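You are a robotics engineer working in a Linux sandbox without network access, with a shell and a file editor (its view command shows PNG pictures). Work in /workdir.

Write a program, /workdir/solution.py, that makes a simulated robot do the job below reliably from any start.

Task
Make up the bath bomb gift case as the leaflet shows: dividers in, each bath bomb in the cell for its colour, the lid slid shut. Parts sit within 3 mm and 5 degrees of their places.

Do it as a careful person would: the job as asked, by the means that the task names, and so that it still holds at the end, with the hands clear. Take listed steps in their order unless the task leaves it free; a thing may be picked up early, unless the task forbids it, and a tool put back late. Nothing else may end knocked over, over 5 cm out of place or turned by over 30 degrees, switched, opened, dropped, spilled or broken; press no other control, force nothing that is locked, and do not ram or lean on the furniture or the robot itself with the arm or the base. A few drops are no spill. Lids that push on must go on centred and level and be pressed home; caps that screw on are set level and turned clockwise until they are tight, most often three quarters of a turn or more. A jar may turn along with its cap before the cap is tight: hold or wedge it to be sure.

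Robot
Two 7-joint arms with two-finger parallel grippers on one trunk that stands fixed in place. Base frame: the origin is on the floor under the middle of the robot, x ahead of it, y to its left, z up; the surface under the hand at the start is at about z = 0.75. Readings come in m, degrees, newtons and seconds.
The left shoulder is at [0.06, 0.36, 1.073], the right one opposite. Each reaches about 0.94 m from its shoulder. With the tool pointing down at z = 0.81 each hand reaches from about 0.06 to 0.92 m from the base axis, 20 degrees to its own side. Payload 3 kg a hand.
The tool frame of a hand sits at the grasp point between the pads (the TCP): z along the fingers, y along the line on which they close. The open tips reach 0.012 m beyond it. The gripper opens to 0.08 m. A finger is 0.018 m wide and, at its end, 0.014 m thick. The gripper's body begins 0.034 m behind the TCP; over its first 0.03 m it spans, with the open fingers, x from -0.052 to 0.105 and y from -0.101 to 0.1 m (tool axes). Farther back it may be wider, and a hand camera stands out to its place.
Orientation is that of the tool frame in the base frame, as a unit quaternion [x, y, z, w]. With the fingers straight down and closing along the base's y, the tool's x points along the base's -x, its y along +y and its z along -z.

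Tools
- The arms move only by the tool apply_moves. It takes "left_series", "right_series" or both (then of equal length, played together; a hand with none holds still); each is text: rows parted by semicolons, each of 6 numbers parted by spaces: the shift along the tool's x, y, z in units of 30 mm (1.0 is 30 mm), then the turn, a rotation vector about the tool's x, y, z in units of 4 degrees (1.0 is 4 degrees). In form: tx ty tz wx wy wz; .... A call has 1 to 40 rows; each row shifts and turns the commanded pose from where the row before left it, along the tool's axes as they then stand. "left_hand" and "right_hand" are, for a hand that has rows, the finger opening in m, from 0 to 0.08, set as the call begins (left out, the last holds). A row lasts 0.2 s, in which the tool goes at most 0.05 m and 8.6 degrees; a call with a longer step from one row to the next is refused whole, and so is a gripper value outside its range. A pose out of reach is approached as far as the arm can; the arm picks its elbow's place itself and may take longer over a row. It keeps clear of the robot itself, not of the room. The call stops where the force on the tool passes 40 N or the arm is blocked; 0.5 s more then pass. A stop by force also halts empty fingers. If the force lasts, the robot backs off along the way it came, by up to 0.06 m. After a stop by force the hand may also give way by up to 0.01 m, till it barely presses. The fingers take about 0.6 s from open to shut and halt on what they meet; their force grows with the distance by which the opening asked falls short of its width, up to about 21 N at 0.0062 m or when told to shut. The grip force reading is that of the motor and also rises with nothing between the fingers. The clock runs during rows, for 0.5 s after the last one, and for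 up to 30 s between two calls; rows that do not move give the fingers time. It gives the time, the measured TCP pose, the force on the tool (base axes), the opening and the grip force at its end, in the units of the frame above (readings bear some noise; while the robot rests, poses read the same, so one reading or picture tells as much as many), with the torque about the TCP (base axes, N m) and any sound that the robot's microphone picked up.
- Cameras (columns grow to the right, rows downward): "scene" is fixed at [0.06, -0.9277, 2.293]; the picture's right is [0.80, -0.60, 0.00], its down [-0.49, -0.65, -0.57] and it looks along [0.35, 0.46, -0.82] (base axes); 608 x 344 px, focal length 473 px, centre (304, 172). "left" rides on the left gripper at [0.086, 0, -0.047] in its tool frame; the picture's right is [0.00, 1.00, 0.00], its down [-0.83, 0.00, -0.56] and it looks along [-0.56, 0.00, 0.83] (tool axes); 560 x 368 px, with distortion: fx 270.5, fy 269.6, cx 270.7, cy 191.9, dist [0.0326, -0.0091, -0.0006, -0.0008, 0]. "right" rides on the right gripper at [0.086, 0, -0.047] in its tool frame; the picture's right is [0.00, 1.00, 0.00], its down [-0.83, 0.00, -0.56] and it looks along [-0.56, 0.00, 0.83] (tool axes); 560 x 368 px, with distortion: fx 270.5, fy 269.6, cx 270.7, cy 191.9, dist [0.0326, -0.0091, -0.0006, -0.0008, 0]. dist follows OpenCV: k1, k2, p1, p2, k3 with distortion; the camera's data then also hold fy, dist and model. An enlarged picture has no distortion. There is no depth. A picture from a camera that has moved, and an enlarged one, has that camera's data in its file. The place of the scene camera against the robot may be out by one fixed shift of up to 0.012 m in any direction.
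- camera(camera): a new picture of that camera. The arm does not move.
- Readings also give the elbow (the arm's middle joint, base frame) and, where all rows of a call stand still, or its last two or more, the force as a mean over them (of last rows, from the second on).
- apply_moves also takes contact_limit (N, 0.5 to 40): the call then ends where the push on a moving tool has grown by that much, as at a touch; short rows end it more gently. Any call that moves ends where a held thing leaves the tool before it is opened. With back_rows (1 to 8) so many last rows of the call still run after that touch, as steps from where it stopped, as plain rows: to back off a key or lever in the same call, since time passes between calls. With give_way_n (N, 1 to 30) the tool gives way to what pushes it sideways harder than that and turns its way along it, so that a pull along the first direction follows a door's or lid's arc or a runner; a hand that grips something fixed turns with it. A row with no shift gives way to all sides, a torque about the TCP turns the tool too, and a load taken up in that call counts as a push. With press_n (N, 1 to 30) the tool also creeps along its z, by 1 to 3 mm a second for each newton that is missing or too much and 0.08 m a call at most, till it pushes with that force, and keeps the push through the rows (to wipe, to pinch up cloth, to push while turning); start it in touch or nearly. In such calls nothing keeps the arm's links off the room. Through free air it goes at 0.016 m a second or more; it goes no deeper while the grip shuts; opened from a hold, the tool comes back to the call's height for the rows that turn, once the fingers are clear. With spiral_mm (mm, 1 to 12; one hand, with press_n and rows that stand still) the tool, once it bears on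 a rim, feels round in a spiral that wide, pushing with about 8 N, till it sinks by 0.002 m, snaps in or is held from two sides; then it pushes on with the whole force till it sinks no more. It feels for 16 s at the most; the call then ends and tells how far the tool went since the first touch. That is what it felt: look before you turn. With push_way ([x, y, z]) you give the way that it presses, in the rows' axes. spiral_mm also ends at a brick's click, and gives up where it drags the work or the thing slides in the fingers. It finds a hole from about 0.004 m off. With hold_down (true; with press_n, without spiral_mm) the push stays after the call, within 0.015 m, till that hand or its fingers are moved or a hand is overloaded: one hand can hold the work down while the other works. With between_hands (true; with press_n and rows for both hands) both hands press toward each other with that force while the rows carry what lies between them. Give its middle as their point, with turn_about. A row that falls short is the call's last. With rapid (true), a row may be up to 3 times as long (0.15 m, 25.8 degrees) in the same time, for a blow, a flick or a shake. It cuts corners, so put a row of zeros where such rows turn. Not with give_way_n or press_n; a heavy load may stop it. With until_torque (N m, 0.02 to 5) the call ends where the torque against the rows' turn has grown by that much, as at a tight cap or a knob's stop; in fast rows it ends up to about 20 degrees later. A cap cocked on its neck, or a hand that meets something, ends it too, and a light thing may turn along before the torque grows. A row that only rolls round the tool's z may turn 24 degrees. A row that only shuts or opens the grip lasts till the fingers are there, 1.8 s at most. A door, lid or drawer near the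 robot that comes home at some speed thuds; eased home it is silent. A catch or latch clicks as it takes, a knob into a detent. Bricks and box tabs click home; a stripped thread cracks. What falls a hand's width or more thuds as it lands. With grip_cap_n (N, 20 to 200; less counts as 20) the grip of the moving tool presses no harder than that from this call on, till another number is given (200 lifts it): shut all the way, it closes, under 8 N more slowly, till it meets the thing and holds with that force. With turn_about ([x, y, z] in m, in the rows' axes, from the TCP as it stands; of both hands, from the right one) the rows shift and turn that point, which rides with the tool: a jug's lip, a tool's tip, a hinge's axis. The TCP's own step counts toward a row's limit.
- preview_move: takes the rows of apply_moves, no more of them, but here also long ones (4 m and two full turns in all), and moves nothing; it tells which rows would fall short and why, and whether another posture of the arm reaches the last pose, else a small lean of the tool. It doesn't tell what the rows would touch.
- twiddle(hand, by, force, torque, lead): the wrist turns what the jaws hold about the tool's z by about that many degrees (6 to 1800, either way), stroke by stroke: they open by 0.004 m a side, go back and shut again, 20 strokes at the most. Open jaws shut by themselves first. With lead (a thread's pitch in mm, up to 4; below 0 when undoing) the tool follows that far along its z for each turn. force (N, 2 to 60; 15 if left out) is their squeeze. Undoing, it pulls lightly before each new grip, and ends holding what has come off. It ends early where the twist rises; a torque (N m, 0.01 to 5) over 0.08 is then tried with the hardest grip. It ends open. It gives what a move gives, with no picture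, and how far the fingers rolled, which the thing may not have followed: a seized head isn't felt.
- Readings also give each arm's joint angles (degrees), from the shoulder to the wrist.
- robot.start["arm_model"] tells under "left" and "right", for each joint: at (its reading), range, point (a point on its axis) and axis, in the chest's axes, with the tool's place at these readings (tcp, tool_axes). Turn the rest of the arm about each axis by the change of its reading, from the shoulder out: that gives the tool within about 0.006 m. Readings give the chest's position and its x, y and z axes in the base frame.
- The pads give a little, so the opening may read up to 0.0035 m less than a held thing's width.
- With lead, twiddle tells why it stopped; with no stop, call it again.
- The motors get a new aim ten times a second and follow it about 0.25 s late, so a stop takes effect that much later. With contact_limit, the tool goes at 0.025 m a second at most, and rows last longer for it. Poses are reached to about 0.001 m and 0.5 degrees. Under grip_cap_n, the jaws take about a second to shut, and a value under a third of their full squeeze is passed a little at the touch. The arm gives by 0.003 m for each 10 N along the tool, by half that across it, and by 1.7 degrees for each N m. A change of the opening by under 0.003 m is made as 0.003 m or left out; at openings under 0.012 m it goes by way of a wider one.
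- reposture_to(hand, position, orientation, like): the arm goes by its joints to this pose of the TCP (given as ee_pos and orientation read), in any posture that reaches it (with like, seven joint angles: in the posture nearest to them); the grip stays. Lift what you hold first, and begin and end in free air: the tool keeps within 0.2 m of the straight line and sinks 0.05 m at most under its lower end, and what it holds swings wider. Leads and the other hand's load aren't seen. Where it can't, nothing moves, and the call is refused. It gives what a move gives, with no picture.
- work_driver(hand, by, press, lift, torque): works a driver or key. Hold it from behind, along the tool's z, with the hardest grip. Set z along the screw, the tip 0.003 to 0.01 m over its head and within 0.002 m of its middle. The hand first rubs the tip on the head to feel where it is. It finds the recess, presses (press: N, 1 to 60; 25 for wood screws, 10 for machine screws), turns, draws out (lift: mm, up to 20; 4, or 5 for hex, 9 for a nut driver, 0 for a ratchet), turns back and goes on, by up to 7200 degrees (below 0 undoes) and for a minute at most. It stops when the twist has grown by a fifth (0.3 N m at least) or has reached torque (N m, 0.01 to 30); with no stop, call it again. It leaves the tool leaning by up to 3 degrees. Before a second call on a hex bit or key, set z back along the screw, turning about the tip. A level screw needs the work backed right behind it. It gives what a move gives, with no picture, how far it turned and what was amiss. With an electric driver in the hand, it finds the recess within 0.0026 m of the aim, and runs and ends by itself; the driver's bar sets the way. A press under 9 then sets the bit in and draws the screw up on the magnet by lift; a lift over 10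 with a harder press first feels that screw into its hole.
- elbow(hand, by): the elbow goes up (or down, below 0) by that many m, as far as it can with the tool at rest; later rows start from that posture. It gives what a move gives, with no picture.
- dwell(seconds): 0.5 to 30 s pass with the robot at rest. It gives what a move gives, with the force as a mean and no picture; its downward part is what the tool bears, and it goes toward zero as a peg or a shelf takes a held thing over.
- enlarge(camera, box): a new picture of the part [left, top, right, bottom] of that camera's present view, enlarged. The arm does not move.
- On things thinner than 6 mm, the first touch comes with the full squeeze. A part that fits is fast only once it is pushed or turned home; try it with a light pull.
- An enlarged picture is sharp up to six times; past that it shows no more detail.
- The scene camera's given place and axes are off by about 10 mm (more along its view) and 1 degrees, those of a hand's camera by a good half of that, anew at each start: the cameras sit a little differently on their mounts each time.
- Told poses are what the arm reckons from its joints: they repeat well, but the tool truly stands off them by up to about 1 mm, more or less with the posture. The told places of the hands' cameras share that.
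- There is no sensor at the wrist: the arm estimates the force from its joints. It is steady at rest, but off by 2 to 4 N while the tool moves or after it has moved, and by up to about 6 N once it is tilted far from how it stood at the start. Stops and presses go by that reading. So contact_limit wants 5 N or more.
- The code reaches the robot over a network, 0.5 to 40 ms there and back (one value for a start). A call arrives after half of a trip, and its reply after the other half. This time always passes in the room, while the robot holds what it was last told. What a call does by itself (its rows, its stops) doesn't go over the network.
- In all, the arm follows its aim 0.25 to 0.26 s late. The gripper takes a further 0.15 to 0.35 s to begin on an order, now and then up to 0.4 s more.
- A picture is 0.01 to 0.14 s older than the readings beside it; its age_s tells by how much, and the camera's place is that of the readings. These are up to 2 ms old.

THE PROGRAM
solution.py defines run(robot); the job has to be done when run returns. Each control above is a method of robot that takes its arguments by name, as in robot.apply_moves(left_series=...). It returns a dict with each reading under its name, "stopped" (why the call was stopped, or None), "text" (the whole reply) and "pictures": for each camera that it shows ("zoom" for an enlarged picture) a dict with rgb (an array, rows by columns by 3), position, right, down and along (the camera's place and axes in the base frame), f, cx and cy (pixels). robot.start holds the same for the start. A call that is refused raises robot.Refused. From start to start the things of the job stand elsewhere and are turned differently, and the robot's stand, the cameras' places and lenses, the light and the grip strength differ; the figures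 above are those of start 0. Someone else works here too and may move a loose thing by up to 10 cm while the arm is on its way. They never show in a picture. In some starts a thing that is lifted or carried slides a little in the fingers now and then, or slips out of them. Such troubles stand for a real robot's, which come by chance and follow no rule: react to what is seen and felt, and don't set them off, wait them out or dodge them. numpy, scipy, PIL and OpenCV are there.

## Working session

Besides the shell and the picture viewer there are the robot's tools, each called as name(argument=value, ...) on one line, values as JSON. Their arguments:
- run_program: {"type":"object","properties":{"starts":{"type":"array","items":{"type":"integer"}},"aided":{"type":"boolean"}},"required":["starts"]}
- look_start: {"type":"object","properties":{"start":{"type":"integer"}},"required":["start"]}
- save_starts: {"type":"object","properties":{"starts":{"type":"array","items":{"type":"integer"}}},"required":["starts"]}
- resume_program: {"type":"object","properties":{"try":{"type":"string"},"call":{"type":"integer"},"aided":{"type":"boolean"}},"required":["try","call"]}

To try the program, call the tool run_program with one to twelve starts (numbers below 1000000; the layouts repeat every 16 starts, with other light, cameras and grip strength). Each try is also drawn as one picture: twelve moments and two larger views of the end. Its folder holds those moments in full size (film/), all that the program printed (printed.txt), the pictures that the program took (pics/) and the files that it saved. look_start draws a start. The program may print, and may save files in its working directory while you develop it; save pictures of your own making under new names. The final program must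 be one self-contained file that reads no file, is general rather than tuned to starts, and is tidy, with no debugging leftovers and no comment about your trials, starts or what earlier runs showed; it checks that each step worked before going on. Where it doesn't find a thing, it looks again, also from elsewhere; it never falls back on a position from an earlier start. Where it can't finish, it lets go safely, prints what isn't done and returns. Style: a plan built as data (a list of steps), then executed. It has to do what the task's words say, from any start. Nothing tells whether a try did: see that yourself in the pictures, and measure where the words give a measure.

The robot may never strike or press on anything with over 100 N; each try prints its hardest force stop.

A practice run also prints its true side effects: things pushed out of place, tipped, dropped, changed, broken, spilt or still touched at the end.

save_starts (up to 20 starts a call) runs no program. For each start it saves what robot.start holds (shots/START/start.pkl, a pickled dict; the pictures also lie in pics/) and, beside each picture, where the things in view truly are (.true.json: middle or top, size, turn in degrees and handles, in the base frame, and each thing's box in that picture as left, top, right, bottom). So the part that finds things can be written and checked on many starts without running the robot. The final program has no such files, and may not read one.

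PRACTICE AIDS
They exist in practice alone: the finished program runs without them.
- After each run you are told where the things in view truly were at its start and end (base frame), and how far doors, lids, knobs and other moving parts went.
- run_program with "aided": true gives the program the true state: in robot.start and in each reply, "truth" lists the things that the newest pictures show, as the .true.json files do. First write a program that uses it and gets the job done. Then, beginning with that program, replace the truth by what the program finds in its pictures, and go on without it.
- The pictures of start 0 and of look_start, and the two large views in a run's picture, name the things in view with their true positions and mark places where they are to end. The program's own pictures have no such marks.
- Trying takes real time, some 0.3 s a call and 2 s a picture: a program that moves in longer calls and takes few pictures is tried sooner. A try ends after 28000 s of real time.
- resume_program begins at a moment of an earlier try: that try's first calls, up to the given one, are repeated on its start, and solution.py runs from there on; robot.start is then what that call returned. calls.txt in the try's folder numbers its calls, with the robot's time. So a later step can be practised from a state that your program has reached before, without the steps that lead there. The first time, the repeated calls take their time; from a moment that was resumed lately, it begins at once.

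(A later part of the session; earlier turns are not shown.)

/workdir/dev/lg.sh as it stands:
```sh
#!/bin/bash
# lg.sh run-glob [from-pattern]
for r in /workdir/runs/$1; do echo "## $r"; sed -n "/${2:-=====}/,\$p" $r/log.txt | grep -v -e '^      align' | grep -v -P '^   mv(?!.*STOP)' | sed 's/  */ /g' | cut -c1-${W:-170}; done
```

```bash
cd /workdir; cat src/p2_arm.py; sed -n 1,300p src/p3_job.py
```

```text
# ---------------------------------------------------------------- moving

TRAVEL = TABLE + 110
CARRY = 140
LOOSE = 99


class Stuck(Exception):
    """A step that could not be done."""


class Arm:
    def __init__(self, robot, side, readings):
        self.robot, self.side, self.readings = robot, side, readings
        self.eye, self.balance = np.eye(4), np.ones(3)
        self.calibrated, self.gripped, self.taken_at = False, None, None
        start = robot.start
        joint = np.array(start["arm_model"][side]["point"][1]) @ np.array(start["chest axes"])
        self.shoulder = 1000 * (joint + start["chest position"])
        self.lens = start["pictures"][side]
        self.mount = inv(self.pose) @ camera_pose(self.lens)
        self.rest_pose = down(450, np.sign(self.shoulder[1]) * 430, TABLE + 330)

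    @property
    def pose(self):
        pose = nudge(*1000 * np.array(self.readings[self.side + "_ee_pos"]))
        pose[:3, :3] = Rotation.from_quat(self.readings[self.side + "_orientation"]).as_matrix()
        return pose

    @property
    def opening(self):
        return 1000 * self.readings[self.side + "_opening"]

    def reaches(self, pose):
        """Whether the wrist stays near enough to the shoulder."""
        flange = carry(pose, (0, 0, -207)) - self.shoulder
        along = flange @ pose[:3, 2]
        return np.hypot(norm(flange - along * pose[:3, 2]) - 88, along) < 708

    def leaning(self, pose, limit, about):
        """The pose, leant outward about a point as little as reach needs, and by limit at the most."""
        x, y = (about - self.shoulder)[:2] / norm((about - self.shoulder)[:2])
        for angle in range(limit + 1):
            leant = nudge(*about, angle * y, -angle * x) @ nudge(*-about) @ pose
            if self.reaches(leant):
                break
        return leant

    def send(self, steps, opening=None, **options):
        """Play steps (shift and turn in tool axes). True if they ran to their end."""
        if opening is not None:
            options[self.side + "_hand"] = opening / 1000
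        rows = [" ".join("%.5f" % value for value in np.divide(step, (30, 30, 30, 4, 4, 4))) for step in steps]
        for first in range(0, len(rows), 40):
            reply = self.robot.apply_moves(**{self.side + "_series": ";".join(rows[first:first + 40])}, **options)
            self.readings.update(reply)
            log_move(self, steps, opening, options, reply)  #DEV
            if reply["stopped"]:
                return False
        return True

    def steps(self, poses, pace=35.0):
        """Steps of at most pace mm that lead from the present pose straight through these."""
        steps, at = [], self.pose
        for goal in poses:
            whole = gap(at, goal)
            count = int(max(norm(whole[:3]) / pace, norm(whole[3:]) / min(7.0, pace / 4))) + 1
            for k in range(count):
                back = nudge(0, 0, 0, *(-k / count * whole[3:]))
                steps.append(np.r_[carry(back, whole[:3] / count), whole[3:] / count])
            at = goal
        return steps

    def move(self, *poses, opening=None, pace=35.0, **options):
        return self.send(self.steps(poses, pace) + [np.zeros(6)], opening, **options)

    def travel(self, goal, opening=None, pace=35.0):
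        """Go to the goal over the top of everything on the table."""
        here = self.pose
        poses = [raised(pose, TRAVEL - pose[2, 3]) for pose in (here, goal) if pose[2, 3] < TRAVEL - 5]
        if not self.move(*poses, goal, opening=opening, pace=pace) or norm(gap(self.pose, goal)[:3]) > 15:
            raise Stuck("the %s arm did not get where it was sent" % self.side)

    def align(self, goal, tolerance):
        """Bring the tool to a pose close by, to within a tolerance along and about each of its axes.

        The motors round off very short steps, so the tool swings out and comes back, each time by
        another length, until it lands well.
        """
        for length in (3.0, 4.1, 2.6, 3.6, 4.6, 2.8, 3.3, 4.3, 2.4, 3.8, 3.1, 4.8):
            miss = gap(self.view().tool, goal)
            note("      align", miss.round(2))  #DEV
            axes = abs(miss) > tolerance
            if not axes.any():
                return
            swing = axes * length * (1, 1, 1, 0.45, 0.45, 0.45)
            step = axes * miss * np.where(abs(miss) > (0.8, 0.8, 0.8, 0.4, 0.4, 0.4), 0.9, 0.5)
            self.send([gap(np.eye(4), nudge(*step) @ inv(nudge(*swing))), np.zeros(6), swing] + [np.zeros(6)] * 2)

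    def advance(self, depth, pace=5.0, **options):
        """Go along the fingers only."""
        count = int(abs(depth) / pace) + 1
        return self.send([(0, 0, depth / count, 0, 0, 0)] * count + [np.zeros(6)], **options)

    def touch_down(self, goal):
        if not self.move(goal, contact_limit=15):
            raise Stuck("the %s hand met something on its way down" % self.side)

    def take(self, what, least, most):
        """Shut the fingers on something that is between least and most wide."""
        self.send([np.zeros(6)] * 5, 0)
        self.gripped, self.taken_at = self.opening, self.pose
        if not least < self.opening < most:
            self.release()
            raise Stuck(what + " was missed")

    def lift(self, height):
        if not self.advance(self.pose[2, 3] - TABLE - height, pace=12):
            raise Stuck("the load did not come up")

    def check_load(self):
        """The pads sink in further once less of the load lies between them."""
        if self.opening < self.gripped - 0.15:
            raise Stuck("the load slid in the fingers")

    def release(self, wider=7.5, back=40):
        self.send([np.zeros(6)] * 4, min(self.gripped + wider, 80))
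        self.taken_at = None
        self.advance(-back, pace=15)

    def put_back(self):
        """Set down what the hand holds where it was taken, and let go."""
        if self.taken_at is None:
            return
        if self.opening > 1.5 and norm(gap(self.pose, self.taken_at)[:3]) > 5:
            above = self.taken_at @ nudge(z=-60)
            self.move(raised(self.pose, TABLE + CARRY - self.pose[2, 3]), pace=10)
            self.move(raised(above, TABLE + CARRY - above[2, 3]), above, pace=25)
            self.align(above, (1, 0.25, LOOSE, 0.3, 0.5, 0.12))
            self.advance(gap(self.pose, self.taken_at)[2], contact_limit=12)
        self.release()

    def view(self, points=None):
        """An enlarged picture that takes in these points, or else the camera's whole view."""
        size = np.array(self.lens["rgb"].shape[1::-1])
        low, high = np.zeros(2), size
        if points is not None:
            local = carry(inv(self.pose @ self.mount @ self.eye), points)
            pixels = self.lens["f"] * local[:, :2] / np.maximum(local[:, 2:], 1) + (self.lens["cx"], self.lens["cy"])
            low = np.clip(pixels.min(0) - 8, 0, size - 40)
            high = np.clip(pixels.max(0) + 8, low + 40, size)
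        reply = self.robot.enlarge(camera=self.side, box=[int(value) for value in (*low, *high)])
        return View(reply["pictures"]["zoom"], self)

    def look(self, target, distance, yaw, pitch, opening=None):
        """Aim the camera at the target from this far, pitch being its angle from straight down."""
        target = np.asarray(target, float)
        camera = nudge(*target, rz=yaw) @ nudge(ry=180 - pitch) @ nudge(z=-distance, rz=90)
        self.travel(self.leaning(camera @ inv(self.mount), 40, target), opening)

    def park(self):
        if norm(gap(self.pose, self.rest_pose)[:3]) > 10:
            self.travel(self.rest_pose)



# ---------------------------------------------------------------- the job

EYE_PLAY = (12, 12, 12, 1, 1, 1)
IN_HAND = (3, 3, 1, 2, 1, 1)
ANY_HEIGHT = range(-15, 16, 3)
FOUND = 0.55  # the least share of its edges by which a thing counts as seen
TRAY_PLAY = 41  # how far from its place the tray may be left
LID_OUT = 195.5  # the lid's front edge then lies on the ledge, just short of the lips
DEEPEST = TABLE + RIM - 31  # any lower, the body of the gripper would meet the rim


def box_corners(pose, x, y, heights):
    return carry(pose, [(s * x, t * y, z) for s in BOTH for t in BOTH for z in heights])


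def on_table(pose):
    return nudge(*pose[:2, 3], TABLE, rz=heading(pose))


def tipped(shape, near, far):
    """How a divider has moved when its two ends have risen by this much."""
    middle = nudge(z=-DIVIDER_HEIGHT / 2)
    return middle @ nudge(z=(near + far) / 2, rx=np.degrees((near - far) / 2 / shape.half)) @ inv(middle)


def rises_of(shape, pose):
    return carry(pose, [(0, s * shape.half, 0) for s in BOTH])[:, 2]


class Job:
    def __init__(self, robot):
        readings = dict(robot.start)
        self.left, self.right = Arm(robot, "left", readings), Arm(robot, "right", readings)
        self.refused = robot.Refused
        self.case = self.case_home = self.tray = self.tray_home = None
        self.tray_known = self.lid_on = False
        self.dividers = []
        self.bombs = []
        self.missed_holds = []

    @property
    def case_shape(self):
        return CASES[len(self.dividers)]

    def use(self, side):
        """This arm, with the other one out of its way."""
        arm, other = (self.left, self.right) if side == "left" else (self.right, self.left)
        other.park()
        return arm

    def let_go(self):
        for arm in (self.left, self.right):
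            arm.put_back()

    def stand_clear(self):
        for arm in (self.left, self.right):
            arm.park()

    def look_again(self):
        """Forget where the loose things were, and find the case anew."""
        self.tray_known, self.bombs = False, []
        self.find_case()
        if self.left.calibrated and not self.lid_on and not self.workable(self.case):
            self.bring_case()

    # ---- the case

    def find_case(self):
        arm = self.use("left")
        for x, y in ((500, 100), (500, -50), (600, 200), (400, 100)):
            arm.travel(down(x, y, TABLE + 370), opening=80)
            guess = nudge(x + 200, y - 100, TABLE)
            view = arm.view(box_corners(guess, 200, 280, (0, RIM)))
            pose, support = locate(view, self.case_shape, guess, 220, 25, FREE)
            log("find_case", pose, support, [view], self.case_shape)  #DEV
            if support > FOUND:
                self.case = on_table(pose)
                self.case_home = self.case if self.case_home is None else self.case_home
                return
        raise Stuck("the case was not found")

    def calibrate(self, side, looks):
        """Work out how the hand's camera sits on its mount, from views of the case from several sides."""
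        arm = self.use(side)
        arm.eye, self.case = np.eye(4), on_table(self.case)
        corners = box_corners(np.eye(4), 90, 100, (LEDGE,))
        views, seen = [], []
        for yaw, pitch, aside in looks:
            arm.look(carry(self.case, (0, 0, 45)) + carry(nudge(rz=yaw), (0, aside, 0)), 270, yaw, pitch, opening=80)
            view = arm.view(box_corners(self.case, 115, 125, (20, RIM)))
            pose, support = locate(view, self.case_shape, self.case, 40, 3, FREE, ANY_HEIGHT)
            log("cal", pose, support, [view], self.case_shape)  #DEV
            if support < FOUND:
                raise Stuck("the case is not where it was")
            views.append(view)
            seen.append(carry(inv(view.camera) @ pose, corners))

        def misses(x):
            placed = carry(self.case @ nudge(x[0], x[1], rz=x[2]), corners)
            return np.ravel([carry(view.told @ nudge(*x[3:]), points) - placed for view, points in zip(views, seen)])

        x = np.zeros(9)
        for tolerance in (100, 3, 1):
            x = solve(misses, x, (50, 50, 10) + EYE_PLAY, tolerance)
        miss = abs(misses(x)).max()
        if miss > 4:
            raise Stuck("the views of the case disagree")
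        self.case = self.case @ nudge(x[0], x[1], rz=x[2])
        arm.eye, arm.calibrated = nudge(*x[3:]), True
        log("calibrated %s eye %s miss %.1f" % (side, gap(np.eye(4), arm.eye).round(2), miss), self.case)  #DEV
        arm.balance = balance(views, self.case)

    def see_case(self, arm, blockers=()):
        """Bring the case's pose up to date from where the hand is."""
        view = arm.view(box_corners(self.case, 100, 110, (20, RIM)))
        own = view.blockers + list(blockers)
        view.blockers = own + [(nudge(*centre), BOMB_BOX) for _, centre in self.bombs]
        pose, support = refine(view, self.case_shape, self.case)
        moved = locate(view, self.case_shape, self.case, 12, 3)
        if moved[1] > support + 0.06:
            pose, support = moved
        log("see_case", pose, support, [view], self.case_shape)  #DEV
        if support < FOUND:
            raise Stuck("the case is not where it was")
        self.case = pose
        view.blockers = own + [(pose, self.case_shape.boxes)]
        view.blockers += [(pose @ seat, shape.boxes) for shape, seat in self.dividers]
        return view

    def workable(self, case):
        left = [raised(case @ seat @ shape.hold, z) for shape, _, seat in DIVIDERS.values() for z in (9, 115)]
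        right = [self.right.leaning(case @ down(CELL_X, y, z), lean, carry(case, (CELL_X, y, z)))
                 for y, z, lean in ((CELL_Y, 65, 8), (CELL_Y, 110, 8), (0, 50, 4))]
        return all(map(self.left.reaches, left)) and all(map(self.right.reaches, right))

    def bring_case(self):
        """Draw the case toward the robot by its end wall until both hands reach into it."""
        if self.workable(self.case) and abs(heading(self.case)) < 8:
            return
        arm = self.use("left")
        holds = [down(x, 99, LEDGE - 1) @ nudge(ry=-lean) for x, lean in ((-28, 0), (-55, 0), (-55, 10))]
        hold = next((hold for hold in holds if arm.reaches(self.case @ hold)), holds[-1])
        arm.travel(raised(self.case @ hold, 110), opening=30)
        self.see_case(arm)
        goal = nudge(*self.case[:3, 3])
        while not self.workable(nudge(x=4) @ goal):
            goal = nudge(x=-2) @ goal
        arm.move(raised(self.case @ hold, 25))
        arm.touch_down(self.case @ hold)
        arm.take("the wall of the case", 5, 13)
        arm.move(goal @ hold, pace=8)
        arm.release()
        self.case = goal
        arm.travel(raised(self.case @ hold, 110))
        self.see_case(arm)
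        if not self.workable(self.case):
            raise Stuck("the case is still out of reach")

    # ---- the tray with the dividers and the lid

    def find_tray(self):
        arm = self.use("left")
        middle = nudge(-35, 270) @ self.case_home if self.tray is None else self.tray
        for x, y in ((0, 0), (90, 0), (-90, 0), (0, 100), (0, -100)):
            pose = nudge(middle[0, 3] + x, middle[1, 3] + y, TABLE)
            for reach, turn in ((130, 20), (15, 3)):
                arm.look(pose[:3, 3], 400, 0, 22, opening=80)
                view = arm.view(box_corners(pose, 170 + reach, 135 + reach, (18,)))
                pose, support = locate(view, TRAY, pose, reach, turn, FLAT, count=1)
                log("tray", pose, support, [view], TRAY)  #DEV
            if support > 0.6:
                self.tray, self.tray_known = pose, True
                return
        raise Stuck("the tray with the dividers and the lid was not found")

    @property
    def tray_drawn(self):
        """How much nearer to the robot the tray stands than it did at first."""
        return self.tray_home[0, 3] - self.tray[0, 3]

    def pull_tray(self, shape, pose):
        """Draw the tray by this divider until the hand reaches the last one and stays clear of the leaflet.

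        True if that was needed.
        """
        arm = self.left
        by = max(0, 35 - self.tray_drawn)
        while not arm.reaches(nudge(x=-by) @ self.tray @ down(148, 12, 36)):
            by += 2
        if by > 6:
            self.take_divider(shape, pose)
            arm.move(nudge(x=-by) @ arm.pose, pace=8)
            arm.release()
            self.tray = nudge(x=-by) @ self.tray
        return by > 6

    def push_tray_back(self):
        arm = self.use("left")
        if not self.tray_known:
            self.find_tray()
        if self.tray_drawn < TRAY_PLAY:
            return
        hold, push = self.tray @ down(-159, 0, 23, -90), nudge(x=self.tray_drawn - 10)
        arm.travel(raised(hold, 30), opening=36)
        arm.touch_down(hold)
        arm.take("the rim of the tray", 1, 16)
        arm.move(push @ hold, pace=8)
        arm.release()
        self.tray = push @ self.tray
        self.find_tray()
        if self.tray_drawn > TRAY_PLAY:
            raise Stuck("the tray did not go back")

    # ---- dividers

    def divider_in_tray(self, shape, holder):
        """The pose of the divider in this holder, or None if the holder is empty."""
        arm = self.left
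        guess = self.tray @ nudge(holder, 0, 36)
        arm.travel(raised(guess @ nudge(-50, 15) @ shape.hold, 84), opening=11)
        view = arm.view(box_corners(guess, 15, shape.half + 12, (0, -DIVIDER_HEIGHT)))
        poses = [guess @ nudge(x, y, rz=yaw)
                 for x in range(-6, 7) for y in range(-6, 7) for yaw in (-1, -0.5, 0, 0.5, 1)]
        pose, support = sweep(view, shape, poses, LEVEL)
        log("divider %s" % gap(guess, pose).round(1), pose, support, [view], shape)  #DEV
        if support < FOUND:
            return None
        self.tray = on_table(pose @ nudge(-holder, gap(pose, guess)[1]))
        self.tray_home = self.tray if self.tray_home is None else self.tray_home
        return pose

    def divider_in_case(self, shape, seat):
        """By how much each end of the divider stands proud of its seat."""
        arm = self.left
        arm.look(carry(self.case @ seat, (0, 0, 0)), 220, -45, 30, opening=0)
        view = self.see_case(arm)
        seat = self.case @ seat
        poses = [seat @ tipped(shape, near, far) for near in np.arange(0, 42, 1.5) for far in np.arange(0, 42, 1.5)]
        pose, support = sweep(view, shape, poses, (0.5, 3, 2, 1, 0.3, 0.3))
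        rises = rises_of(shape, inv(seat) @ pose)
        log("in case %s" % rises.round(1), pose, support, [view], shape)  #DEV
        if support < FOUND:
            raise Stuck("the divider is seen neither in its holder nor in its slots")
        return rises

    def take_divider(self, shape, pose):
        """Grip the divider where it stands. Gives its pose in the hand."""
        arm = self.left
        by_rim = gap(self.tray, pose)[0] > 130
        hold = pose @ nudge(x=-1.0 * by_rim) @ shape.hold
        arm.travel(raised(hold, 30), opening=11)
        arm.align(raised(hold, 30), (1, 0.4, 1, 0.6, 0.3, 0.5))
        if by_rim:  # the far finger only passes the rim of the tray when it lies close to the divider
            arm.advance(gap(arm.pose, hold)[2] - 11, contact_limit=15)
            arm.send([np.zeros(6)] * 5, 5)
        arm.advance(gap(arm.pose, hold)[2], pace=4, contact_limit=12)
        arm.take("the divider", 2, 6)
        offset = gap(arm.view().tool @ inv(shape.hold), pose)
        return inv(shape.hold) @ nudge(*offset * (0, 1, 1, 1, 0, 0))  # the pads centre it and set it straight

    def divider_in_hand(self, shape, held):
        """The divider's pose in the hand, put right sideways by the hand's own camera."""
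        arm = self.left
        view = arm.view(carry(arm.pose @ held, [(s * 12, y, 0) for s in BOTH for y in (shape.half + 8, 25)]))
        pose, support = refine(view, shape, view.tool @ held, (1, 0.05, 0.05, 0.02, 0.1, 0.5), (1.5, 1, 0.5))
        log("held %s" % gap(inv(shape.hold), inv(view.tool) @ pose).round(2), pose, support, [view], shape)  #DEV
        return inv(view.tool) @ pose

    def check_divider(self, shape, held):
        """See from the side that the divider has not slid in the fingers, for it would then wedge in the case."""
        self.left.check_load()
        guess = self.left.pose @ held
        view = self.right.view(box_corners(guess, 10, shape.half + 5, (5, -65)))
        view.blockers += [(self.left.pose, HAND_BOXES), (self.case, self.case_shape.boxes)]
        play = (1.5, 1.5, 2, 1, 0.3, 0.3)
        poses = [guess @ tipped(shape, near, far) for near in range(-24, 13, 2) for far in range(-50, 7, 2)]
        pose, support = sweep(view, shape, poses, play)
        log("watch %s %.2f" % (rises_of(shape, inv(guess) @ pose).round(1), refine(view, shape, guess, play)[1]), pose, support, [view], shape)  #DEV
        if rises_of(shape, inv(guess) @ pose).min() < -7 and support > refine(view, shape, guess, play)[1] + 0.1:
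            raise Stuck("the divider slid in the fingers")

    def insert_divider(self, shape, held, seat):
        """Lower the divider into its slots, swaying as it enters them, and let it sink the last of the way."""
        arm = self.left
        over_rim, over_liner = RIM - FLOOR + 6, LINER - FLOOR + 5
        for height in (CARRY - 25, over_rim):
            arm.travel(raised(self.case @ seat @ inv(held), height), pace=25)
            self.check_divider(shape, held)
            self.see_case(arm, [(arm.pose @ held, shape.boxes * (2, 1.02, 1))])
        goal = self.case @ seat @ inv(held)
        arm.align(raised(goal, over_rim), (0.3, 0.6, 1, 0.3, 0.25, 0.3))
        self.check_divider(shape, held)
        if not arm.advance(gap(arm.pose, raised(goal, over_liner))[2], pace=3, contact_limit=12):
            raise Stuck("the divider met the wall of the case")
        arm.align(raised(goal, over_liner), (LOOSE, 0.17, LOOSE, LOOSE, LOOSE, 0.08))
        arm.check_load()
        zigzag = [arm.pose @ nudge(0, 1.5 * (-1) ** depth, depth) for depth in range(3, 10)]
        if not arm.move(*zigzag, arm.pose @ nudge(z=10), pace=1.7, contact_limit=12):
```

```bash
cd /workdir; sed -n 300,640p src/p3_job.py; cat src/p4_plan.py src/dev_tail.py
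```

```text
        if not arm.move(*zigzag, arm.pose @ nudge(z=10), pace=1.7, contact_limit=12):
            raise Stuck("the divider missed its slots")
        if not arm.advance(arm.pose[2, 3] - DEEPEST, pace=2, contact_limit=12) and self.comes_free(shape, held):
            raise Stuck("the divider jammed in its slots")
        arm.release()

    def comes_free(self, shape, held):
        """Draw a jammed divider up a little, and set it down again if the case comes along."""
        arm = self.left
        arm.advance(-25)
        view = arm.view(box_corners(self.case, 100, 110, (20, RIM)))
        view.blockers.append((arm.pose @ held, shape.boxes * (2, 1.02, 1)))
        pose, support = refine(view, self.case_shape, self.case)
        log("comes free", pose, support, [view], self.case_shape)  #DEV
        if support > 0.7:
            return True
        arm.advance(25, pace=3, contact_limit=12)
        return False

    def seat_divider(self, shape, seat):
        """See that the divider is down in its slots, and press on it with shut fingers while it is not."""
        arm = self.left
        for _ in range(4):
            rises = self.divider_in_case(shape, seat)
            if rises.max() < 2:
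                self.dividers.append((shape, seat))
                return
            top = self.case @ seat @ down(0, np.clip(4 * (rises[0] - rises[1]), -15, 15), 12, -90)
            arm.travel(raised(top, rises.max() + 5))
            arm.advance(rises.max() + 7, pace=3, contact_limit=12)
        raise Stuck("the divider does not go down into its slots")

    def fit_divider(self, shape, holder, seat):
        arm = self.use("left")
        if not self.tray_known:
            self.find_tray()
        pose = self.divider_in_tray(shape, holder)
        if pose is not None and self.pull_tray(shape, pose):
            pose = self.divider_in_tray(shape, holder)
        if pose is not None:
            self.right.look(carry(self.case, (0, 0, RIM)), 400, 45 if shape is LONG else 85, 50, opening=80)
            held = self.take_divider(shape, pose)
            arm.lift(CARRY)
            self.insert_divider(shape, self.divider_in_hand(shape, held), seat)
        self.seat_divider(shape, seat)

    # ---- bombs

    def over_case(self, centre):
        return (abs(carry(inv(self.case), centre)[:2]) < (94, 103)).all()

    def cell_of(self, centre):
        x, y, z = carry(inv(self.case), centre)
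        if self.over_case(centre) and z < LINER + 5:
            return round(x / CELL_X), round(y / CELL_Y)
        return None

    def see_cells(self):
        """Bring the list of bombs up to date for those in the case, looking twice unless all are seen."""
        arm = self.use("right")
        self.bombs = [bomb for bomb in self.bombs if not self.over_case(bomb[1])]
        for distance, yaw in ((240, 0), (270, 30)):
            arm.look(carry(self.case, (0, 0, LINER)), distance, yaw, 10, opening=80)
            view = self.see_case(arm)
            self.bombs += [(colour, centre) for colour, centre in bombs_in(view)
                           if self.over_case(centre) and all(norm(centre - other) > 30 for _, other in self.bombs)]
            log("cells %s" % [(c[0], self.cell_of(p)) for c, p in self.bombs], None, None, [view], [p for _, p in self.bombs])  #DEV
            if self.full:
                break
        return view

    def spare_bombs(self, colour):
        """Bombs of this colour that are not in a cell of theirs: those seen before, then those of new looks."""
        for look in (None, ("right", 20, -310), ("right", -120, -100), ("right", 60, -520), ("left", 0, 250),
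                     ("right", 130, -150), ("right", -150, -600), ("left", -120, 450)):
            if look:
                arm = self.use(look[0])
                arm.look((self.case[0, 3] + look[1], self.case[1, 3] + look[2], TABLE), 420, 0, 25, opening=80)
                view = arm.view()
                seen = [bomb for bomb in bombs_in(view) if not self.over_case(bomb[1]) and bomb[1][0] < 1000]
                log("bombs %s" % [(c[0], p.round().tolist()) for c, p in seen], None, None, [view], [p for _, p in seen])  #DEV
                self.bombs = seen + [bomb for bomb in self.bombs if self.over_case(bomb[1])]
            spare = [centre for kind, centre in self.bombs
                     if kind == colour and self.cell_of(centre) not in CELLS[colour]]
            yield from sorted(spare, key=lambda centre: norm(centre - self.case[:3, 3]))

    def bomb_hold(self, arm, centre):
        """The pose and the opening for a grip that is low and little turned, with the hand clear of the rest."""
        others = np.array([other for _, other in self.bombs if norm(other - centre) > 30] + [np.zeros(3)])
        hand = [(x, s * y, z) for s in BOTH for x in (-10, 0, 10) for y, z in ((29, 12), (43, 12), (43, -6), (53, -20))]
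        hand += [(x, y, -34) for x in range(-30, 106, 15) for y in range(-100, 101, 20) if x < 35 or abs(y) < 35]
        choices = []
        for yaw in range(-90, 91, 5):
            for above in (2, 10, 18):
                hold = arm.leaning(down(*centre[:2], max(centre[2] + above, TABLE + 32), yaw), 25, centre)
                points = carry(hold, hand)
                room = min(norm(points[:, None] - others, axis=2).min() - BOMB_RADIUS,
                           (abs(carry(inv(self.case), points)) - (94, 103, RIM)).max(1).min())
                missed = sum(norm(gap(hold, other)) < 25 for other in self.missed_holds)
                choices.append((min(room, 4) - 0.02 * abs(yaw) - 0.3 * above - 5 * missed, hold))
        return max(choices, key=lambda choice: choice[0])[1], 58

    def take_bomb(self, colour, centres):
        """Grip the first of these bombs that a close look bears out. Gives the arm and the bomb's middle in hand."""
        for centre in centres:
            far = self.right.leaning(down(*centre), 20, centre)
            arm = self.use("right" if self.right.reaches(far) else "left")
            hold, opening = self.bomb_hold(arm, centre)
            arm.travel(hold @ nudge(z=-80), opening)
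            view = arm.view(box_corners(nudge(*centre), 45, 45, (0,)))
            near = [seen for kind, seen in bombs_in(view, centre[2]) if kind == colour and norm(seen - centre) < 25]
            self.bombs = [bomb for bomb in self.bombs if norm(bomb[1] - centre) > 20]
            if not near:
                log("bomb missing", None, None, [view], [centre])  #DEV
                continue
            centre, support = fit_bomb(view, near, radii=(2, 1.5, 1))
            log("bomb", nudge(*centre), support, [view], [centre])  #DEV
            hold, opening = self.bomb_hold(arm, centre)
            self.missed_holds.append(hold)
            arm.move(hold @ nudge(z=-38), opening=opening)
            if not arm.advance(gap(arm.pose, hold)[2], contact_limit=15):
                raise Stuck("the hand met something on its way to the bomb")
            arm.take("the bomb", 30, 48)
            self.missed_holds.pop()
            return arm, carry(inv(arm.pose), centre) * (1, 0, 1)
        raise Stuck("no %s bomb was found" % colour)

    def set_bomb(self, arm, held, colour, cell):
        """Let the bomb go over the middle of the cell, as low as the walls allow."""
        x, y = cell[0] * CELL_X, cell[1] * CELL_Y
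        lowest = {0: LINER + 4.5, 1: LEDGE + 2, -1: RIM + 2}[cell[1]]

        def over_cell(tips):
            pose = self.case @ down(x, y, tips + 12) @ nudge(-held[0], -held[1])
            pose = arm.leaning(pose, 12, carry(pose, held))
            return raised(pose, TABLE + tips - box_corners(pose, 9, 40, (12,))[:, 2].min())

        arm.travel(over_cell(100), pace=25)
        self.see_case(arm, [(arm.pose @ nudge(*held), BOMB_BOX * 1.1)])
        view = arm.view(box_corners(arm.pose @ nudge(*held), 30, 30, (0,)))
        guesses = carry(view.tool, [held + (x, 0, z) for x in (-4, 0, 4) for z in (-3, 1, 5, 9)])
        centre, support = fit_bomb(view, guesses, (3, 3, 3))
        log("in hand %s %s" % (held.round(1), carry(inv(view.tool), centre).round(1)), nudge(*centre), support, [view], [centre])  #DEV
        if support > FOUND:
            held = carry(inv(view.tool), centre)
        if arm.opening > 25:
            above = over_cell(lowest) @ nudge(z=-14)
            arm.move(above, pace=15)
            arm.align(above, (0.6, 0.6, 1.5, 2, 2, 2))
            arm.advance(gap(arm.pose, over_cell(lowest))[2], contact_limit=12)
            note("release", carry(inv(self.case) @ arm.pose, held).round(1) - (x, y, 0))  #DEV
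        arm.release(8, 100 - lowest)
        if cell[0] < 0:
            arm.move(nudge(x=40) @ arm.pose)
        view = self.see_case(arm)
        self.bombs += [bomb for bomb in bombs_in(view) if self.cell_of(bomb[1]) == cell]
        if not self.filled(colour, cell):
            log("not in cell", None, None, [view], [])  #DEV
            raise Stuck("the bomb is not in its cell")

    def filled(self, colour, cell):
        return any(kind == colour and self.cell_of(centre) == cell for kind, centre in self.bombs)

    @property
    def full(self):
        return all(self.filled(colour, cell) for colour, cell in FILLING)

    def place_bomb(self, colour, cell):
        if not self.bombs:
            self.see_cells()
        if not self.filled(colour, cell):
            self.set_bomb(*self.take_bomb(colour, self.spare_bombs(colour)), colour, cell)

    def roll_bomb(self, centre, middle):
        """Roll a bomb to the middle of its cell under the shut fingers; it goes half as far as they do."""
        arm = self.right
        touch = arm.leaning(down(*centre) @ nudge(z=-BOMB_RADIUS - 10), 12, centre)
        arm.travel(touch @ nudge(z=-20), opening=0)
        arm.align(touch @ nudge(z=-20), (1.5, 1.5, 0.7, 2, 2, 2))
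        arm.advance(gap(arm.pose, touch)[2], pace=4)
        arm.move(nudge(*2 * (middle - centre)) @ arm.pose, pace=2)
        arm.advance(-20)

    def centre_bombs(self):
        """See that every cell has its bomb, and roll those that lie off the middle."""
        for tolerance in (1.8, 1.8, 2.1, 2.5):
            view = self.see_cells()
            if not self.full:
                for colour, cell in FILLING:
                    self.place_bomb(colour, cell)
                continue
            middles = [carry(self.case, (x * CELL_X, y * CELL_Y, FLOOR + BOMB_RADIUS)) for _, (x, y) in FILLING]
            around = np.array([(x, y, 0) for x in (-2.5, 0, 2.5) for y in (-4, 0, 4)])
            centres = [fit_bomb(view, middle + around, (10, 10, 0.1), in_cell=True)[0] for middle in middles]
            note("offsets", (np.array(centres) - middles)[:, :2].round(1).tolist())  #DEV
            off = [(centre, middle) for centre, middle in zip(centres, middles) if norm(centre - middle) > tolerance]
            if not off:
                return
            for centre, middle in off:
                self.roll_bomb(centre, middle)
        raise Stuck("the bombs do not all lie in the middle of their cells")

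    # ---- the lid

    def lid_at(self, out, rise=0.0):
        """The lid's pose when it is slid out this far."""
        return self.case @ nudge(0, out + 1.5, LEDGE + rise)

    def find_lid(self):
        arm = self.use("left")
        guess = self.tray @ LID_ON_TRAY
        for distance, reach, turn, play, rises in ((260, 20, 4, LEVEL, (0,)), (380, 130, 30, FREE, (-22, -8, 0, 14))):
            arm.look(guess[:3, 3], distance, 0, 25, opening=80)
            view = arm.view(box_corners(guess, 90 + reach, 100 + reach, (0, 20)))
            pose, support = locate(view, LID, guess, reach, turn, play, rises)
            log("lid", pose, support, [view], LID)  #DEV
            if support > FOUND:
                return pose
        raise Stuck("the lid was not found")

    def lid_on_case(self):
        """The pose of the lid over the cells: in its grooves, or riding on one rail or on both."""
        arm = self.use("left")
        arm.look(carry(self.case, (0, 0, LEDGE)), 260, 0, 25, opening=80)
        view = self.see_case(arm)
        view.blockers = view.blockers[:1]
        poses = [self.lid_at(out, rise) @ nudge(x, ry=roll) for rise, roll in ((5, 3.2), (0, 0), (5, -3.2), (10, 0))
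                 for out in range(-3, 25) for x in range(-3, 4)]
        pose, support = sweep(view, LID, poses, (2, 2, 1, 0.5, 0.5, 1))
        log("lid shut %s" % gap(self.lid_at(0), pose).round(2), pose, support, [view], LID)  #DEV
        if support < FOUND:
            raise Stuck("the lid is not seen on the case")
        return pose

    def take_lid(self, pose):
        """Grip the lid by its handle. Gives its pose in the hand."""
        arm = self.left
        hold = pose @ down(0, HANDLE_Y, 17.5)
        arm.travel(hold @ nudge(z=-25), opening=28)
        arm.touch_down(hold)
        arm.take("the handle of the lid", 8, 15)
        return inv(arm.pose) @ pose

    def lid_in_hand(self, held):
        """The lid's pose in the left hand, as the right camera sees it before the case's open end."""
        self.left.check_load()
        hand = [(self.left.pose, HAND_BOXES)]
        self.see_case(self.right, hand)
        guess = self.left.pose @ held
        view = self.right.view(box_corners(guess, 95, 105, (-10, 10)))
        view.blockers += hand
        about = nudge(0, HANDLE_Y, 12)
        poses = [guess @ about @ nudge(x, 0, z, rx=sag) @ inv(about)
                 for x in range(-3, 4) for z in range(-2, 3) for sag in np.arange(-4, 4.1, 0.5)]
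        pose, support = max(refine(view, LID, guess, IN_HAND), sweep(view, LID, poses, IN_HAND), key=lambda fit: fit[1])
        log("lid held %s" % gap(guess, pose).round(2), pose, support, [view], LID)  #DEV
        if support < FOUND:
            raise Stuck("the lid is not seen in the hand")
        return inv(self.left.pose) @ pose

    def start_lid(self, held):
        """Lay the lid's front edge on the ledge, swaying so that it drops between the rails, and start it
        under their lips."""
        def nose_down(out, x=0.0, rise=0.0):
            return self.lid_at(out, rise - 0.5) @ nudge(x, rx=0.6) @ inv(held)

        for sway in (3.5, 5):
            zigzag = ((0, 9), (sway, 7), (-sway, 5), (sway, 3), (-sway, 1), (0, 0))
            self.left.move(*[nose_down(LID_OUT, x, rise) for x, rise in zigzag], pace=3)
            self.left.move(nose_down(LID_OUT - 21), pace=4, contact_limit=15)
            lid = self.left.pose @ self.lid_in_hand(held)
            _, y, z = carry(inv(self.case) @ lid, [(s * 89, -100.5, 0) for s in BOTH]).max(0)
            note("front edge", round(y, 1), round(z, 1))  #DEV
            if y < 81 and z < LEDGE + 3.5:
                return
            self.left.move(nose_down(LID_OUT), pace=4)
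        raise Stuck("the lid does not go into its grooves")

    def push_lid(self, held):
        """Slide the lid home. From half way on one finger pushes it, so that the hand cannot lift the case."""
        arm = self.left
        home = carry(held, (0, HANDLE_Y, 0))[1] - 5  # along the grooves the pads tell best where the handle is
        if arm.move(*[self.lid_at(out, 0.2) @ inv(held) for out in (140, 100)], contact_limit=15):
            arm.send([np.zeros(6)] * 3, arm.gripped + 4)
            arm.move(self.lid_at(home, 0.2) @ inv(held), contact_limit=15)
        if gap(self.lid_at(0), arm.pose @ held)[1] > 10:
            arm.send([np.zeros(6)] * 5, 0)
            raise Stuck("the lid jams in its grooves")

    def slide_lid(self, held):
        arm = self.left
        arm.lift(100)
        arm.move(self.lid_at(LID_OUT, 30) @ inv(held), pace=15)
        self.right.look(carry(self.case, (0, 110, LEDGE)), 280, 45, 30, opening=80)
        held = self.lid_in_hand(held)
        arm.move(self.lid_at(LID_OUT, 14) @ inv(held), pace=8)
        held = self.lid_in_hand(held)
        try:
            self.start_lid(held)
            self.right.park()
            self.push_lid(held)
        except Stuck:
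            arm.move(self.lid_at(LID_OUT + 5, 0.2) @ inv(held), pace=8)
            self.right.park()
            raise
        arm.release(12)

    def is_shut(self, lid):
        _, y, z = abs(carry(inv(self.lid_at(0)) @ lid, [(s * 89, 0, 0) for s in BOTH])).max(0)
        return y < 2.2 and z < 4

    def shut_lid(self):
        arm = self.left
        if self.lid_on:
            lid = self.lid_on_case()
            if self.is_shut(lid):
                return
            held = self.take_lid(lid)
            arm.move(self.case @ nudge(y=LID_OUT) @ inv(self.case) @ arm.pose, pace=8)
            arm.taken_at, self.lid_on = self.tray @ LID_ON_TRAY @ inv(held), False
        else:
            held = self.take_lid(self.find_lid())
        self.slide_lid(held)
        self.lid_on = True
        if not self.is_shut(self.lid_on_case()):
            raise Stuck("the lid is not shut")


# ---------------------------------------------------------------- the plan

TRIES = 5
PLAN = [
    ("find the case", Job.find_case, ()),
    ("calibrate the left camera", Job.calibrate, ("left", ((25, 48, 0), (0, 35, 90), (-30, 15, 0), (-75, 35, -70)))),
    ("bring the case within reach", Job.bring_case, ()),
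    ("calibrate the right camera", Job.calibrate, ("right", ((-15, 48, 0), (0, 35, -90), (30, 15, 0), (65, 35, 60)))),
    ("find the tray", Job.find_tray, ()),
    *[("fit the %s divider" % name, Job.fit_divider, divider) for name, divider in DIVIDERS.items()],
    *[("put a %s bomb in cell %s" % place, Job.place_bomb, place) for place in FILLING],
    ("check all the cells", Job.centre_bombs, ()),
    ("slide the lid shut", Job.shut_lid, ()),
    ("push the tray back", Job.push_tray_back, ()),
]
LEAVING = [
    ("let go", Job.let_go, ()),
    ("take the hands clear", Job.stand_clear, ()),
]


def carry_out(job, name, step, arguments):
    """Do one step; after a mishap let go, look again and have another try. True if it got done."""
    for attempt in range(TRIES):
        note("=====", name)  #DEV
        try:
            if attempt:
                job.let_go()
                job.look_again()
            step(job, *arguments)
            return True
        except (Stuck, job.refused, ValueError, cv2.error) as why:
            print("%s: %s" % (name, why))
            note("STUCK", why)  #DEV
    return False


def run(robot):
    job = Job(robot)
    _ARMS.extend((job.left, job.right))  #DEV
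    for number, step in enumerate(PLAN):
        if not carry_out(job, *step):
            print("Not done:", "; ".join(name for name, _, _ in PLAN[number:]))
            break
    for name, step, arguments in LEAVING:
        carry_out(job, name, step, arguments)
    finish(job)  #DEV


# development only
import pickle
_L = open("log.txt", "w", buffering=1)
_N = [0]
np.set_printoptions(suppress=True, linewidth=200)


def note(*a):
    print(*a, file=_L)


def log(text, pose=None, support=None, views=(), shape=None):
    tag = ""
    for view in views:
        _N[0] += 1
        tag += " #%03d" % _N[0]
        im = view.rgb[..., ::-1].copy()
        if isinstance(shape, Shape):
            w, hit, n, sc, ok = view.edges(shape, pose, 1.0)
            u = view.project(carry(pose, shape.points[w]))[0]
            good = (ok > 0.5) & (norm(u - hit, axis=1) < np.maximum(0.6 * sc, 0.8))
            for p, g in zip(np.round(u).astype(int), good):
                im[p[1]:p[1] + 2, p[0]:p[0] + 2] = (0, 255, 0) if g else (255, 0, 255)
        elif shape is not None:
            for c in shape:
                for p in np.round(view.project(c + bomb_shape(view.camera[:3, 3] - c).points)[0]).astype(int):
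                    if p.min() >= 0: im[p[1]:p[1] + 2, p[0]:p[0] + 2] = (0, 255, 0)
        im = im[::-1, ::-1].copy()
        cv2.putText(im, text[:40], (4, 360), 0, 0.45, (0, 255, 255), 1)
        cv2.imwrite("o%03d.jpg" % _N[0], im)
        d = dict(view.__dict__); d.pop("tone"); arm = d.pop("arm")
        pickle.dump(dict(view=d, eye=arm.eye, balance=arm.balance, pose=pose, text=text), open("o%03d.pkl" % _N[0], "wb"))
    where = "" if pose is None else "%s yaw %.2f" % (pose[:3, 3].round(2), heading(pose))
    note(text, where, "" if support is None else "sup %.2f" % support, tag)


def log_move(arm, steps, opening, options, reply):
    s = arm.side
    note("   mv %s t=%.1f n=%d" % (s[0], reply["t"], len(steps)), arm.pose[:3, 3].round(1), "yaw %.1f" % heading(arm.pose), "F", reply[s + "_wrist_force"],
         "open %.1f" % arm.opening, reply[s + "_grasp_force"], ("STOP " + reply["stopped"][:90]) if reply["stopped"] else "",
         [l[:150] for l in reply["text"].split("\n") if "sound" in l.lower() or "hear" in l.lower() or "short" in l.lower()] or "")


_enl = Arm.view
_seen = {}


def _view(self, points=None):
    class Spy:
        def enlarge(_, **k):
            _.r = robot.enlarge(**k)
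            return _.r
    robot, self.robot = self.robot, Spy()
    v = _enl(self, points)
    r, self.robot = self.robot.r, robot
    v.truth = r.get("truth")
    v.held_truth = None
    for arm in _ARMS:
        if arm.readings[arm.side + "_grasp_force"] > 10:
            for t in v.truth or ():
                c = carry(inv(arm.pose), np.array(t["centre"]) * 1e3)
                if norm(c) < (110 if "lid" in t["name"] else 45) and "tray" not in t["name"] and "case" not in t["name"]:
                    txt = (t["name"], c.round(0).tolist(), t["tilt"])
                    if abs(c[1]) > 20 and "divider" in t["name"]: continue
                    last = _seen.get("last")
                    if last is None or last[0] != txt[0] or norm(np.subtract(last[1], txt[1])) > 2.2 or abs(last[2] - txt[2]) > 1:
                        note("      TRUTH in hand", *txt)
                        _seen["last"] = txt
                    v.held_truth = (c, t["tilt"])
    return v


Arm.view = _view
_ARMS = []


def finish(job):
    pickle.dump(dict(eyes=(job.left.eye, job.right.eye), bal=(job.left.balance, job.right.balance)), open("cal.pkl", "wb"))
    r = job.left.robot.camera(camera="scene")
    if r.get("truth"):
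        T = r["truth"]
        c = [t for t in T if "case" in t["name"]][0]
        C = nudge(c["centre"][0] * 1e3, c["centre"][1] * 1e3, TABLE, rz=c["yaw"] + 90)
        for t in T:
            note("END", t["name"], carry(inv(C), np.array(t["centre"]) * 1e3).round(1), t["yaw"], t["tilt"])
    note("end")
```

```bash
cd /workdir; W=200 dev/lg.sh '041_*96' 'near long' | head -120
```

```text
## /workdir/runs/041_start96
===== fit the near long divider
divider [ 1.3 0.5 -0.2 -0. -0. 0. ] [735.17 165.43 785.79] yaw -0.08 sup 0.92 #024
held [ 0.48 -0.21 0.78 0.11 -0. -0.1 ] [734.28 165.33 905.26] yaw -0.55 sup 0.85 #025
watch [ 0.2 -0.1] 0.68 [ 646.73 -112.64 902.88] yaw 0.05 sup 0.68 #026
see_case [ 674.44 -113.19 749.83] yaw 0.07 sup 0.98 #027
watch [-1. -0.4] 0.60 [ 646.7 -112.62 850.24] yaw -0.06 sup 0.61 #028
see_case [ 674.27 -113.21 749.7 ] yaw 0.05 sup 0.98 #029
watch [-1.1 -0.8] 0.61 [ 646.6 -113.94 850. ] yaw 0.02 sup 0.63 #030
see_case [ 673.78 -113.05 749.99] yaw 0.11 sup 0.98 #031
in case [0.3 0.6] [ 645.47 -113.03 787.43] yaw -0.05 sup 0.79 #032
===== fit the right short divider
divider [-1.2 4.5 -0.1 0. -0. 0. ] [761.96 169.4 785.93] yaw -0.07 sup 0.70 #033
 TRUTH in hand short divider [-15.0, 0.0, 2.0] 0
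held [ 0.47 0.68 0.08 -0.02 0. -0.06] [763.04 169.59 903.64] yaw -0.25 sup 0.71 #034
watch [ 5.6 -1.1] 0.59 [ 674.73 -144.84 904.32] yaw 89.85 sup 0.53 #035
see_case [ 674.3 -112.97 749.98] yaw 0.12 sup 0.94 #036
watch [-0.2 -0.6] 0.59 [ 674.04 -143.57 850.4 ] yaw 90.39 sup 0.59 #037
see_case [ 673.83 -113.24 750.08] yaw 0.14 sup 0.99 #038
watch [-0.2 -0.6] 0.60 [ 674.14 -143.45 850.42] yaw 90.39 sup 0.61 #039
 TRUTH in hand short divider [-16.0, 0.0, -2.0] 12
 mv l t=215.1 n=11 [ 663.5 -145.3 796. ] yaw 0.3 F [-2.1, 0.0, -0.4] open 3.5 42.9 STOP stopped in row 7 (left hand): the force on the tool changed by as much as was asked; the c 
 TRUTH in hand short divider [-15.0, -0.0, -4.0] 20
comes free [ 674.92 -113.67 750.11] yaw 0.16 sup 0.99 #040
STUCK the divider jammed in its slots
===== fit the right short divider
find_case [ 674.75 -113.66 749.9 ] yaw 0.10 sup 0.99 #041
tray [652.97 168.41 750.01] yaw 0.68 sup 0.89 #042
tray [653.05 168.41 750. ] yaw 0.61 sup 0.90 #043
divider [-0.9 -7. -0.3 -0. -0. -0. ] [764.24 162.54 785.66] yaw 0.56 sup 0.93 #044
 TRUTH in hand short divider [-13.0, -0.0, 1.0] 0
 TRUTH in hand short divider [-11.0, 0.0, 16.0] 11
held [ 0.41 -0.21 0.48 -0.25 -0. -0.17] [764.75 162.44 904.75] yaw 0.22 sup 0.75 #045
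OPENING says slid 3.1 3.5
watch [ 3.9 -30.6] 0.39 [ 676.83 -144.62 889.63] yaw 89.61 sup 0.61 #046
STUCK the divider slid in the fingers
===== fit the right short divider
 mv l t=273.6 n=13 [765.8 174. 790.2] yaw -89.7 F [0.8, 2.9, 1.3] open 3.1 42.7 STOP stopped in row 11 (left hand): the force on the tool changed by as much as was asked; the 
find_case [ 674.19 -113.47 750.23] yaw 0.08 sup 0.99 #047
tray [653.54 168.31 750.01] yaw 0.67 sup 0.85 #048
tray [653.58 168.34 750. ] yaw 0.62 sup 0.88 #049
divider [-1.4 -6.2 -0.1 -0. -0. 0.2] [764.26 163.31 785.93] yaw 0.85 sup 0.75 #050
 TRUTH in hand short divider [-15.0, 0.0, 2.0] 0
held [ 0.45 -0.43 0.63 -0.06 -0. -0.09] [764.6 164.42 903.82] yaw 0.62 sup 0.71 #051
watch [-0.9 -0.2] 0.58 [ 674.07 -145.02 900.98] yaw 89.77 sup 0.62 #052
see_case [ 675.05 -113.54 750.09] yaw 0.16 sup 0.92 #053
watch [-0.4 0. ] 0.60 [ 674.92 -145.07 852.18] yaw 90.38 sup 0.60 #054
see_case [ 674.83 -113.57 750.19] yaw 0.17 sup 0.99 #055
watch [-0.2 0.2] 0.66 [ 675.41 -144.6 851.44] yaw 90.37 sup 0.62 #056
 TRUTH in hand short divider [-16.0, -0.0, -2.0] 12
 mv l t=327.7 n=10 [ 663.4 -144.6 795.2] yaw 0.6 F [-3.7, -0.3, 1.0] open 3.5 43.1 STOP stopped in row 7 (left hand): the force on the tool changed by as much as was asked; the c 
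 TRUTH in hand short divider [-16.0, -0.0, -4.0] 19
comes free [ 675.54 -113.61 750.21] yaw 0.17 sup 0.99 #057
STUCK the divider jammed in its slots
===== fit the right short divider
find_case [ 675.12 -113.46 750.04] yaw 0.17 sup 0.98 #058
tray [654.8 170.67 750.01] yaw 1.26 sup 0.87 #059
tray [654.98 170.17 750. ] yaw 1.24 sup 0.89 #060
divider [-0.9 -2.6 -0.2 0. -0. -0.4] [766.13 169.93 785.83] yaw 0.80 sup 0.68 #061
 TRUTH in hand short divider [-27.0, 1.0, 2.0] 0
held [ 0.44 -0.34 0.37 -0.14 -0. -0.08] [766.15 170.23 904.15] yaw 0.37 sup 0.54 #062
watch [ 1.8 -0.2] 0.47 [ 675.61 -145.06 902.49] yaw 90.27 sup 0.51 #063
see_case [ 675.53 -113.69 750.28] yaw 0.16 sup 0.92 #064
watch [ 4.6 -0.5] 0.51 [ 676.71 -145.06 853.27] yaw 90.34 sup 0.52 #065
see_case [ 675.15 -113.55 750.13] yaw 0.19 sup 0.99 #066
watch [0. 0.5] 0.53 [ 676.01 -145.1 851.46] yaw 90.38 sup 0.53 #067
 TRUTH in hand short divider [-26.0, 0.0, -4.0] 11
 mv l t=392.5 n=10 [ 664. -145.4 795.6] yaw 0.5 F [-2.5, 1.9, 4.7] open 3.5 42.9 STOP stopped in row 7 (left hand): the force on the tool changed by as much as was asked; the c 
 TRUTH in hand short divider [-25.0, 1.0, -8.0] 20
comes free [ 675.88 -113.09 750.13] yaw 0.12 sup 0.99 #068
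STUCK the divider jammed in its slots
===== fit the right short divider
 mv l t=413.3 n=14 [767.5 180.6 785. ] yaw -89.5 F [-1.3, 0.5, -0.1] open 3.5 43.3 STOP stopped in row 13 (left hand): the force on the tool changed by as much as was asked; the 
find_case [ 675.71 -113.29 750.19] yaw 0.12 sup 0.99 #069
tray [657.17 171.18 750.01] yaw 1.17 sup 0.82 #070
tray [657.16 171.15 750. ] yaw 1.11 sup 0.95 #071
divider [-0.9 -4.9 -0.2 -0. -0. 0.1] [768.29 168.42 785.81] yaw 1.17 sup 0.68 #072
 TRUTH in hand short divider [-28.0, 0.0, 2.0] 0
divider [ 1.1 -4.1 -0.2 0. -0. 0.1] [762.93 169.22 785.78] yaw 1.32 sup 0.70 #073
held [ 0.5 -0.53 0.29 0.11 -0. -0.1 ] [763.58 168.89 904.5 ] yaw 1.21 sup 0.60 #074
watch [ 1.8 -0.2] 0.56 [ 674.26 -144.55 902.95] yaw 89.78 sup 0.56 #075
see_case [ 675.97 -112.99 749.92] yaw 0.11 sup 0.94 #076
watch [ 4.4 -0.7] 0.54 [ 677.15 -144. 852.91] yaw 90.22 sup 0.54 #077
see_case [ 675.87 -113.15 749.96] yaw 0.13 sup 0.99 #078
watch [-0.2 -0. ] 0.54 [ 676.06 -143.56 851.25] yaw 90.25 sup 0.53 #079
 TRUTH in hand short divider [-28.0, 0.0, -4.0] 12
 mv l t=497.0 n=11 [ 664. -145.5 795.7] yaw 0.5 F [-1.1, -1.6, 0.8] open 3.5 42.9 STOP stopped in row 7 (left hand): the force on the tool changed by as much as was asked; the c 
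 TRUTH in hand short divider [-26.0, 0.0, -8.0] 20
comes free [ 675.94 -113.78 749.95] yaw 0.25 sup 0.99 #080
STUCK the divider jammed in its slots
===== let go
===== take the hands clear
END wooden gift case [ 0. 0. 31.] -90.0 0
END long divider [-28. 0. 27.] -90.0 4
END short divider [117. 292. 20.] -88.0 0
END long divider [29. 1. 21.] -90.0 0
END short divider [ 89. 265. 20.] -88.0 0
END pink bath bomb [ -91. -169. 30.] -90.0 0
END pink bath bomb [ -92. -235. 30.] -90.0 0
END yellow bath bomb [ -92. -301. 30.] -90.0 0
END blue bath bomb [ -25. -169. 30.] -90.0 0
END yellow bath bomb [ -26. -235. 30.] -90.0 0
END pink bath bomb [ -26. -301. 30.] -90.0 0
END blue bath bomb [ 41. -169. 30.] -90.0 0
END blue bath bomb [ 40. -301. 30.] 153.0 8
END yellow bath bomb [ 13. -406. 22.] 134.0 0
END sliding lid [-84. 287. 32.] -88.0 0
END white kit tray [ -26. -235. 9.] -90.0 0
end
```

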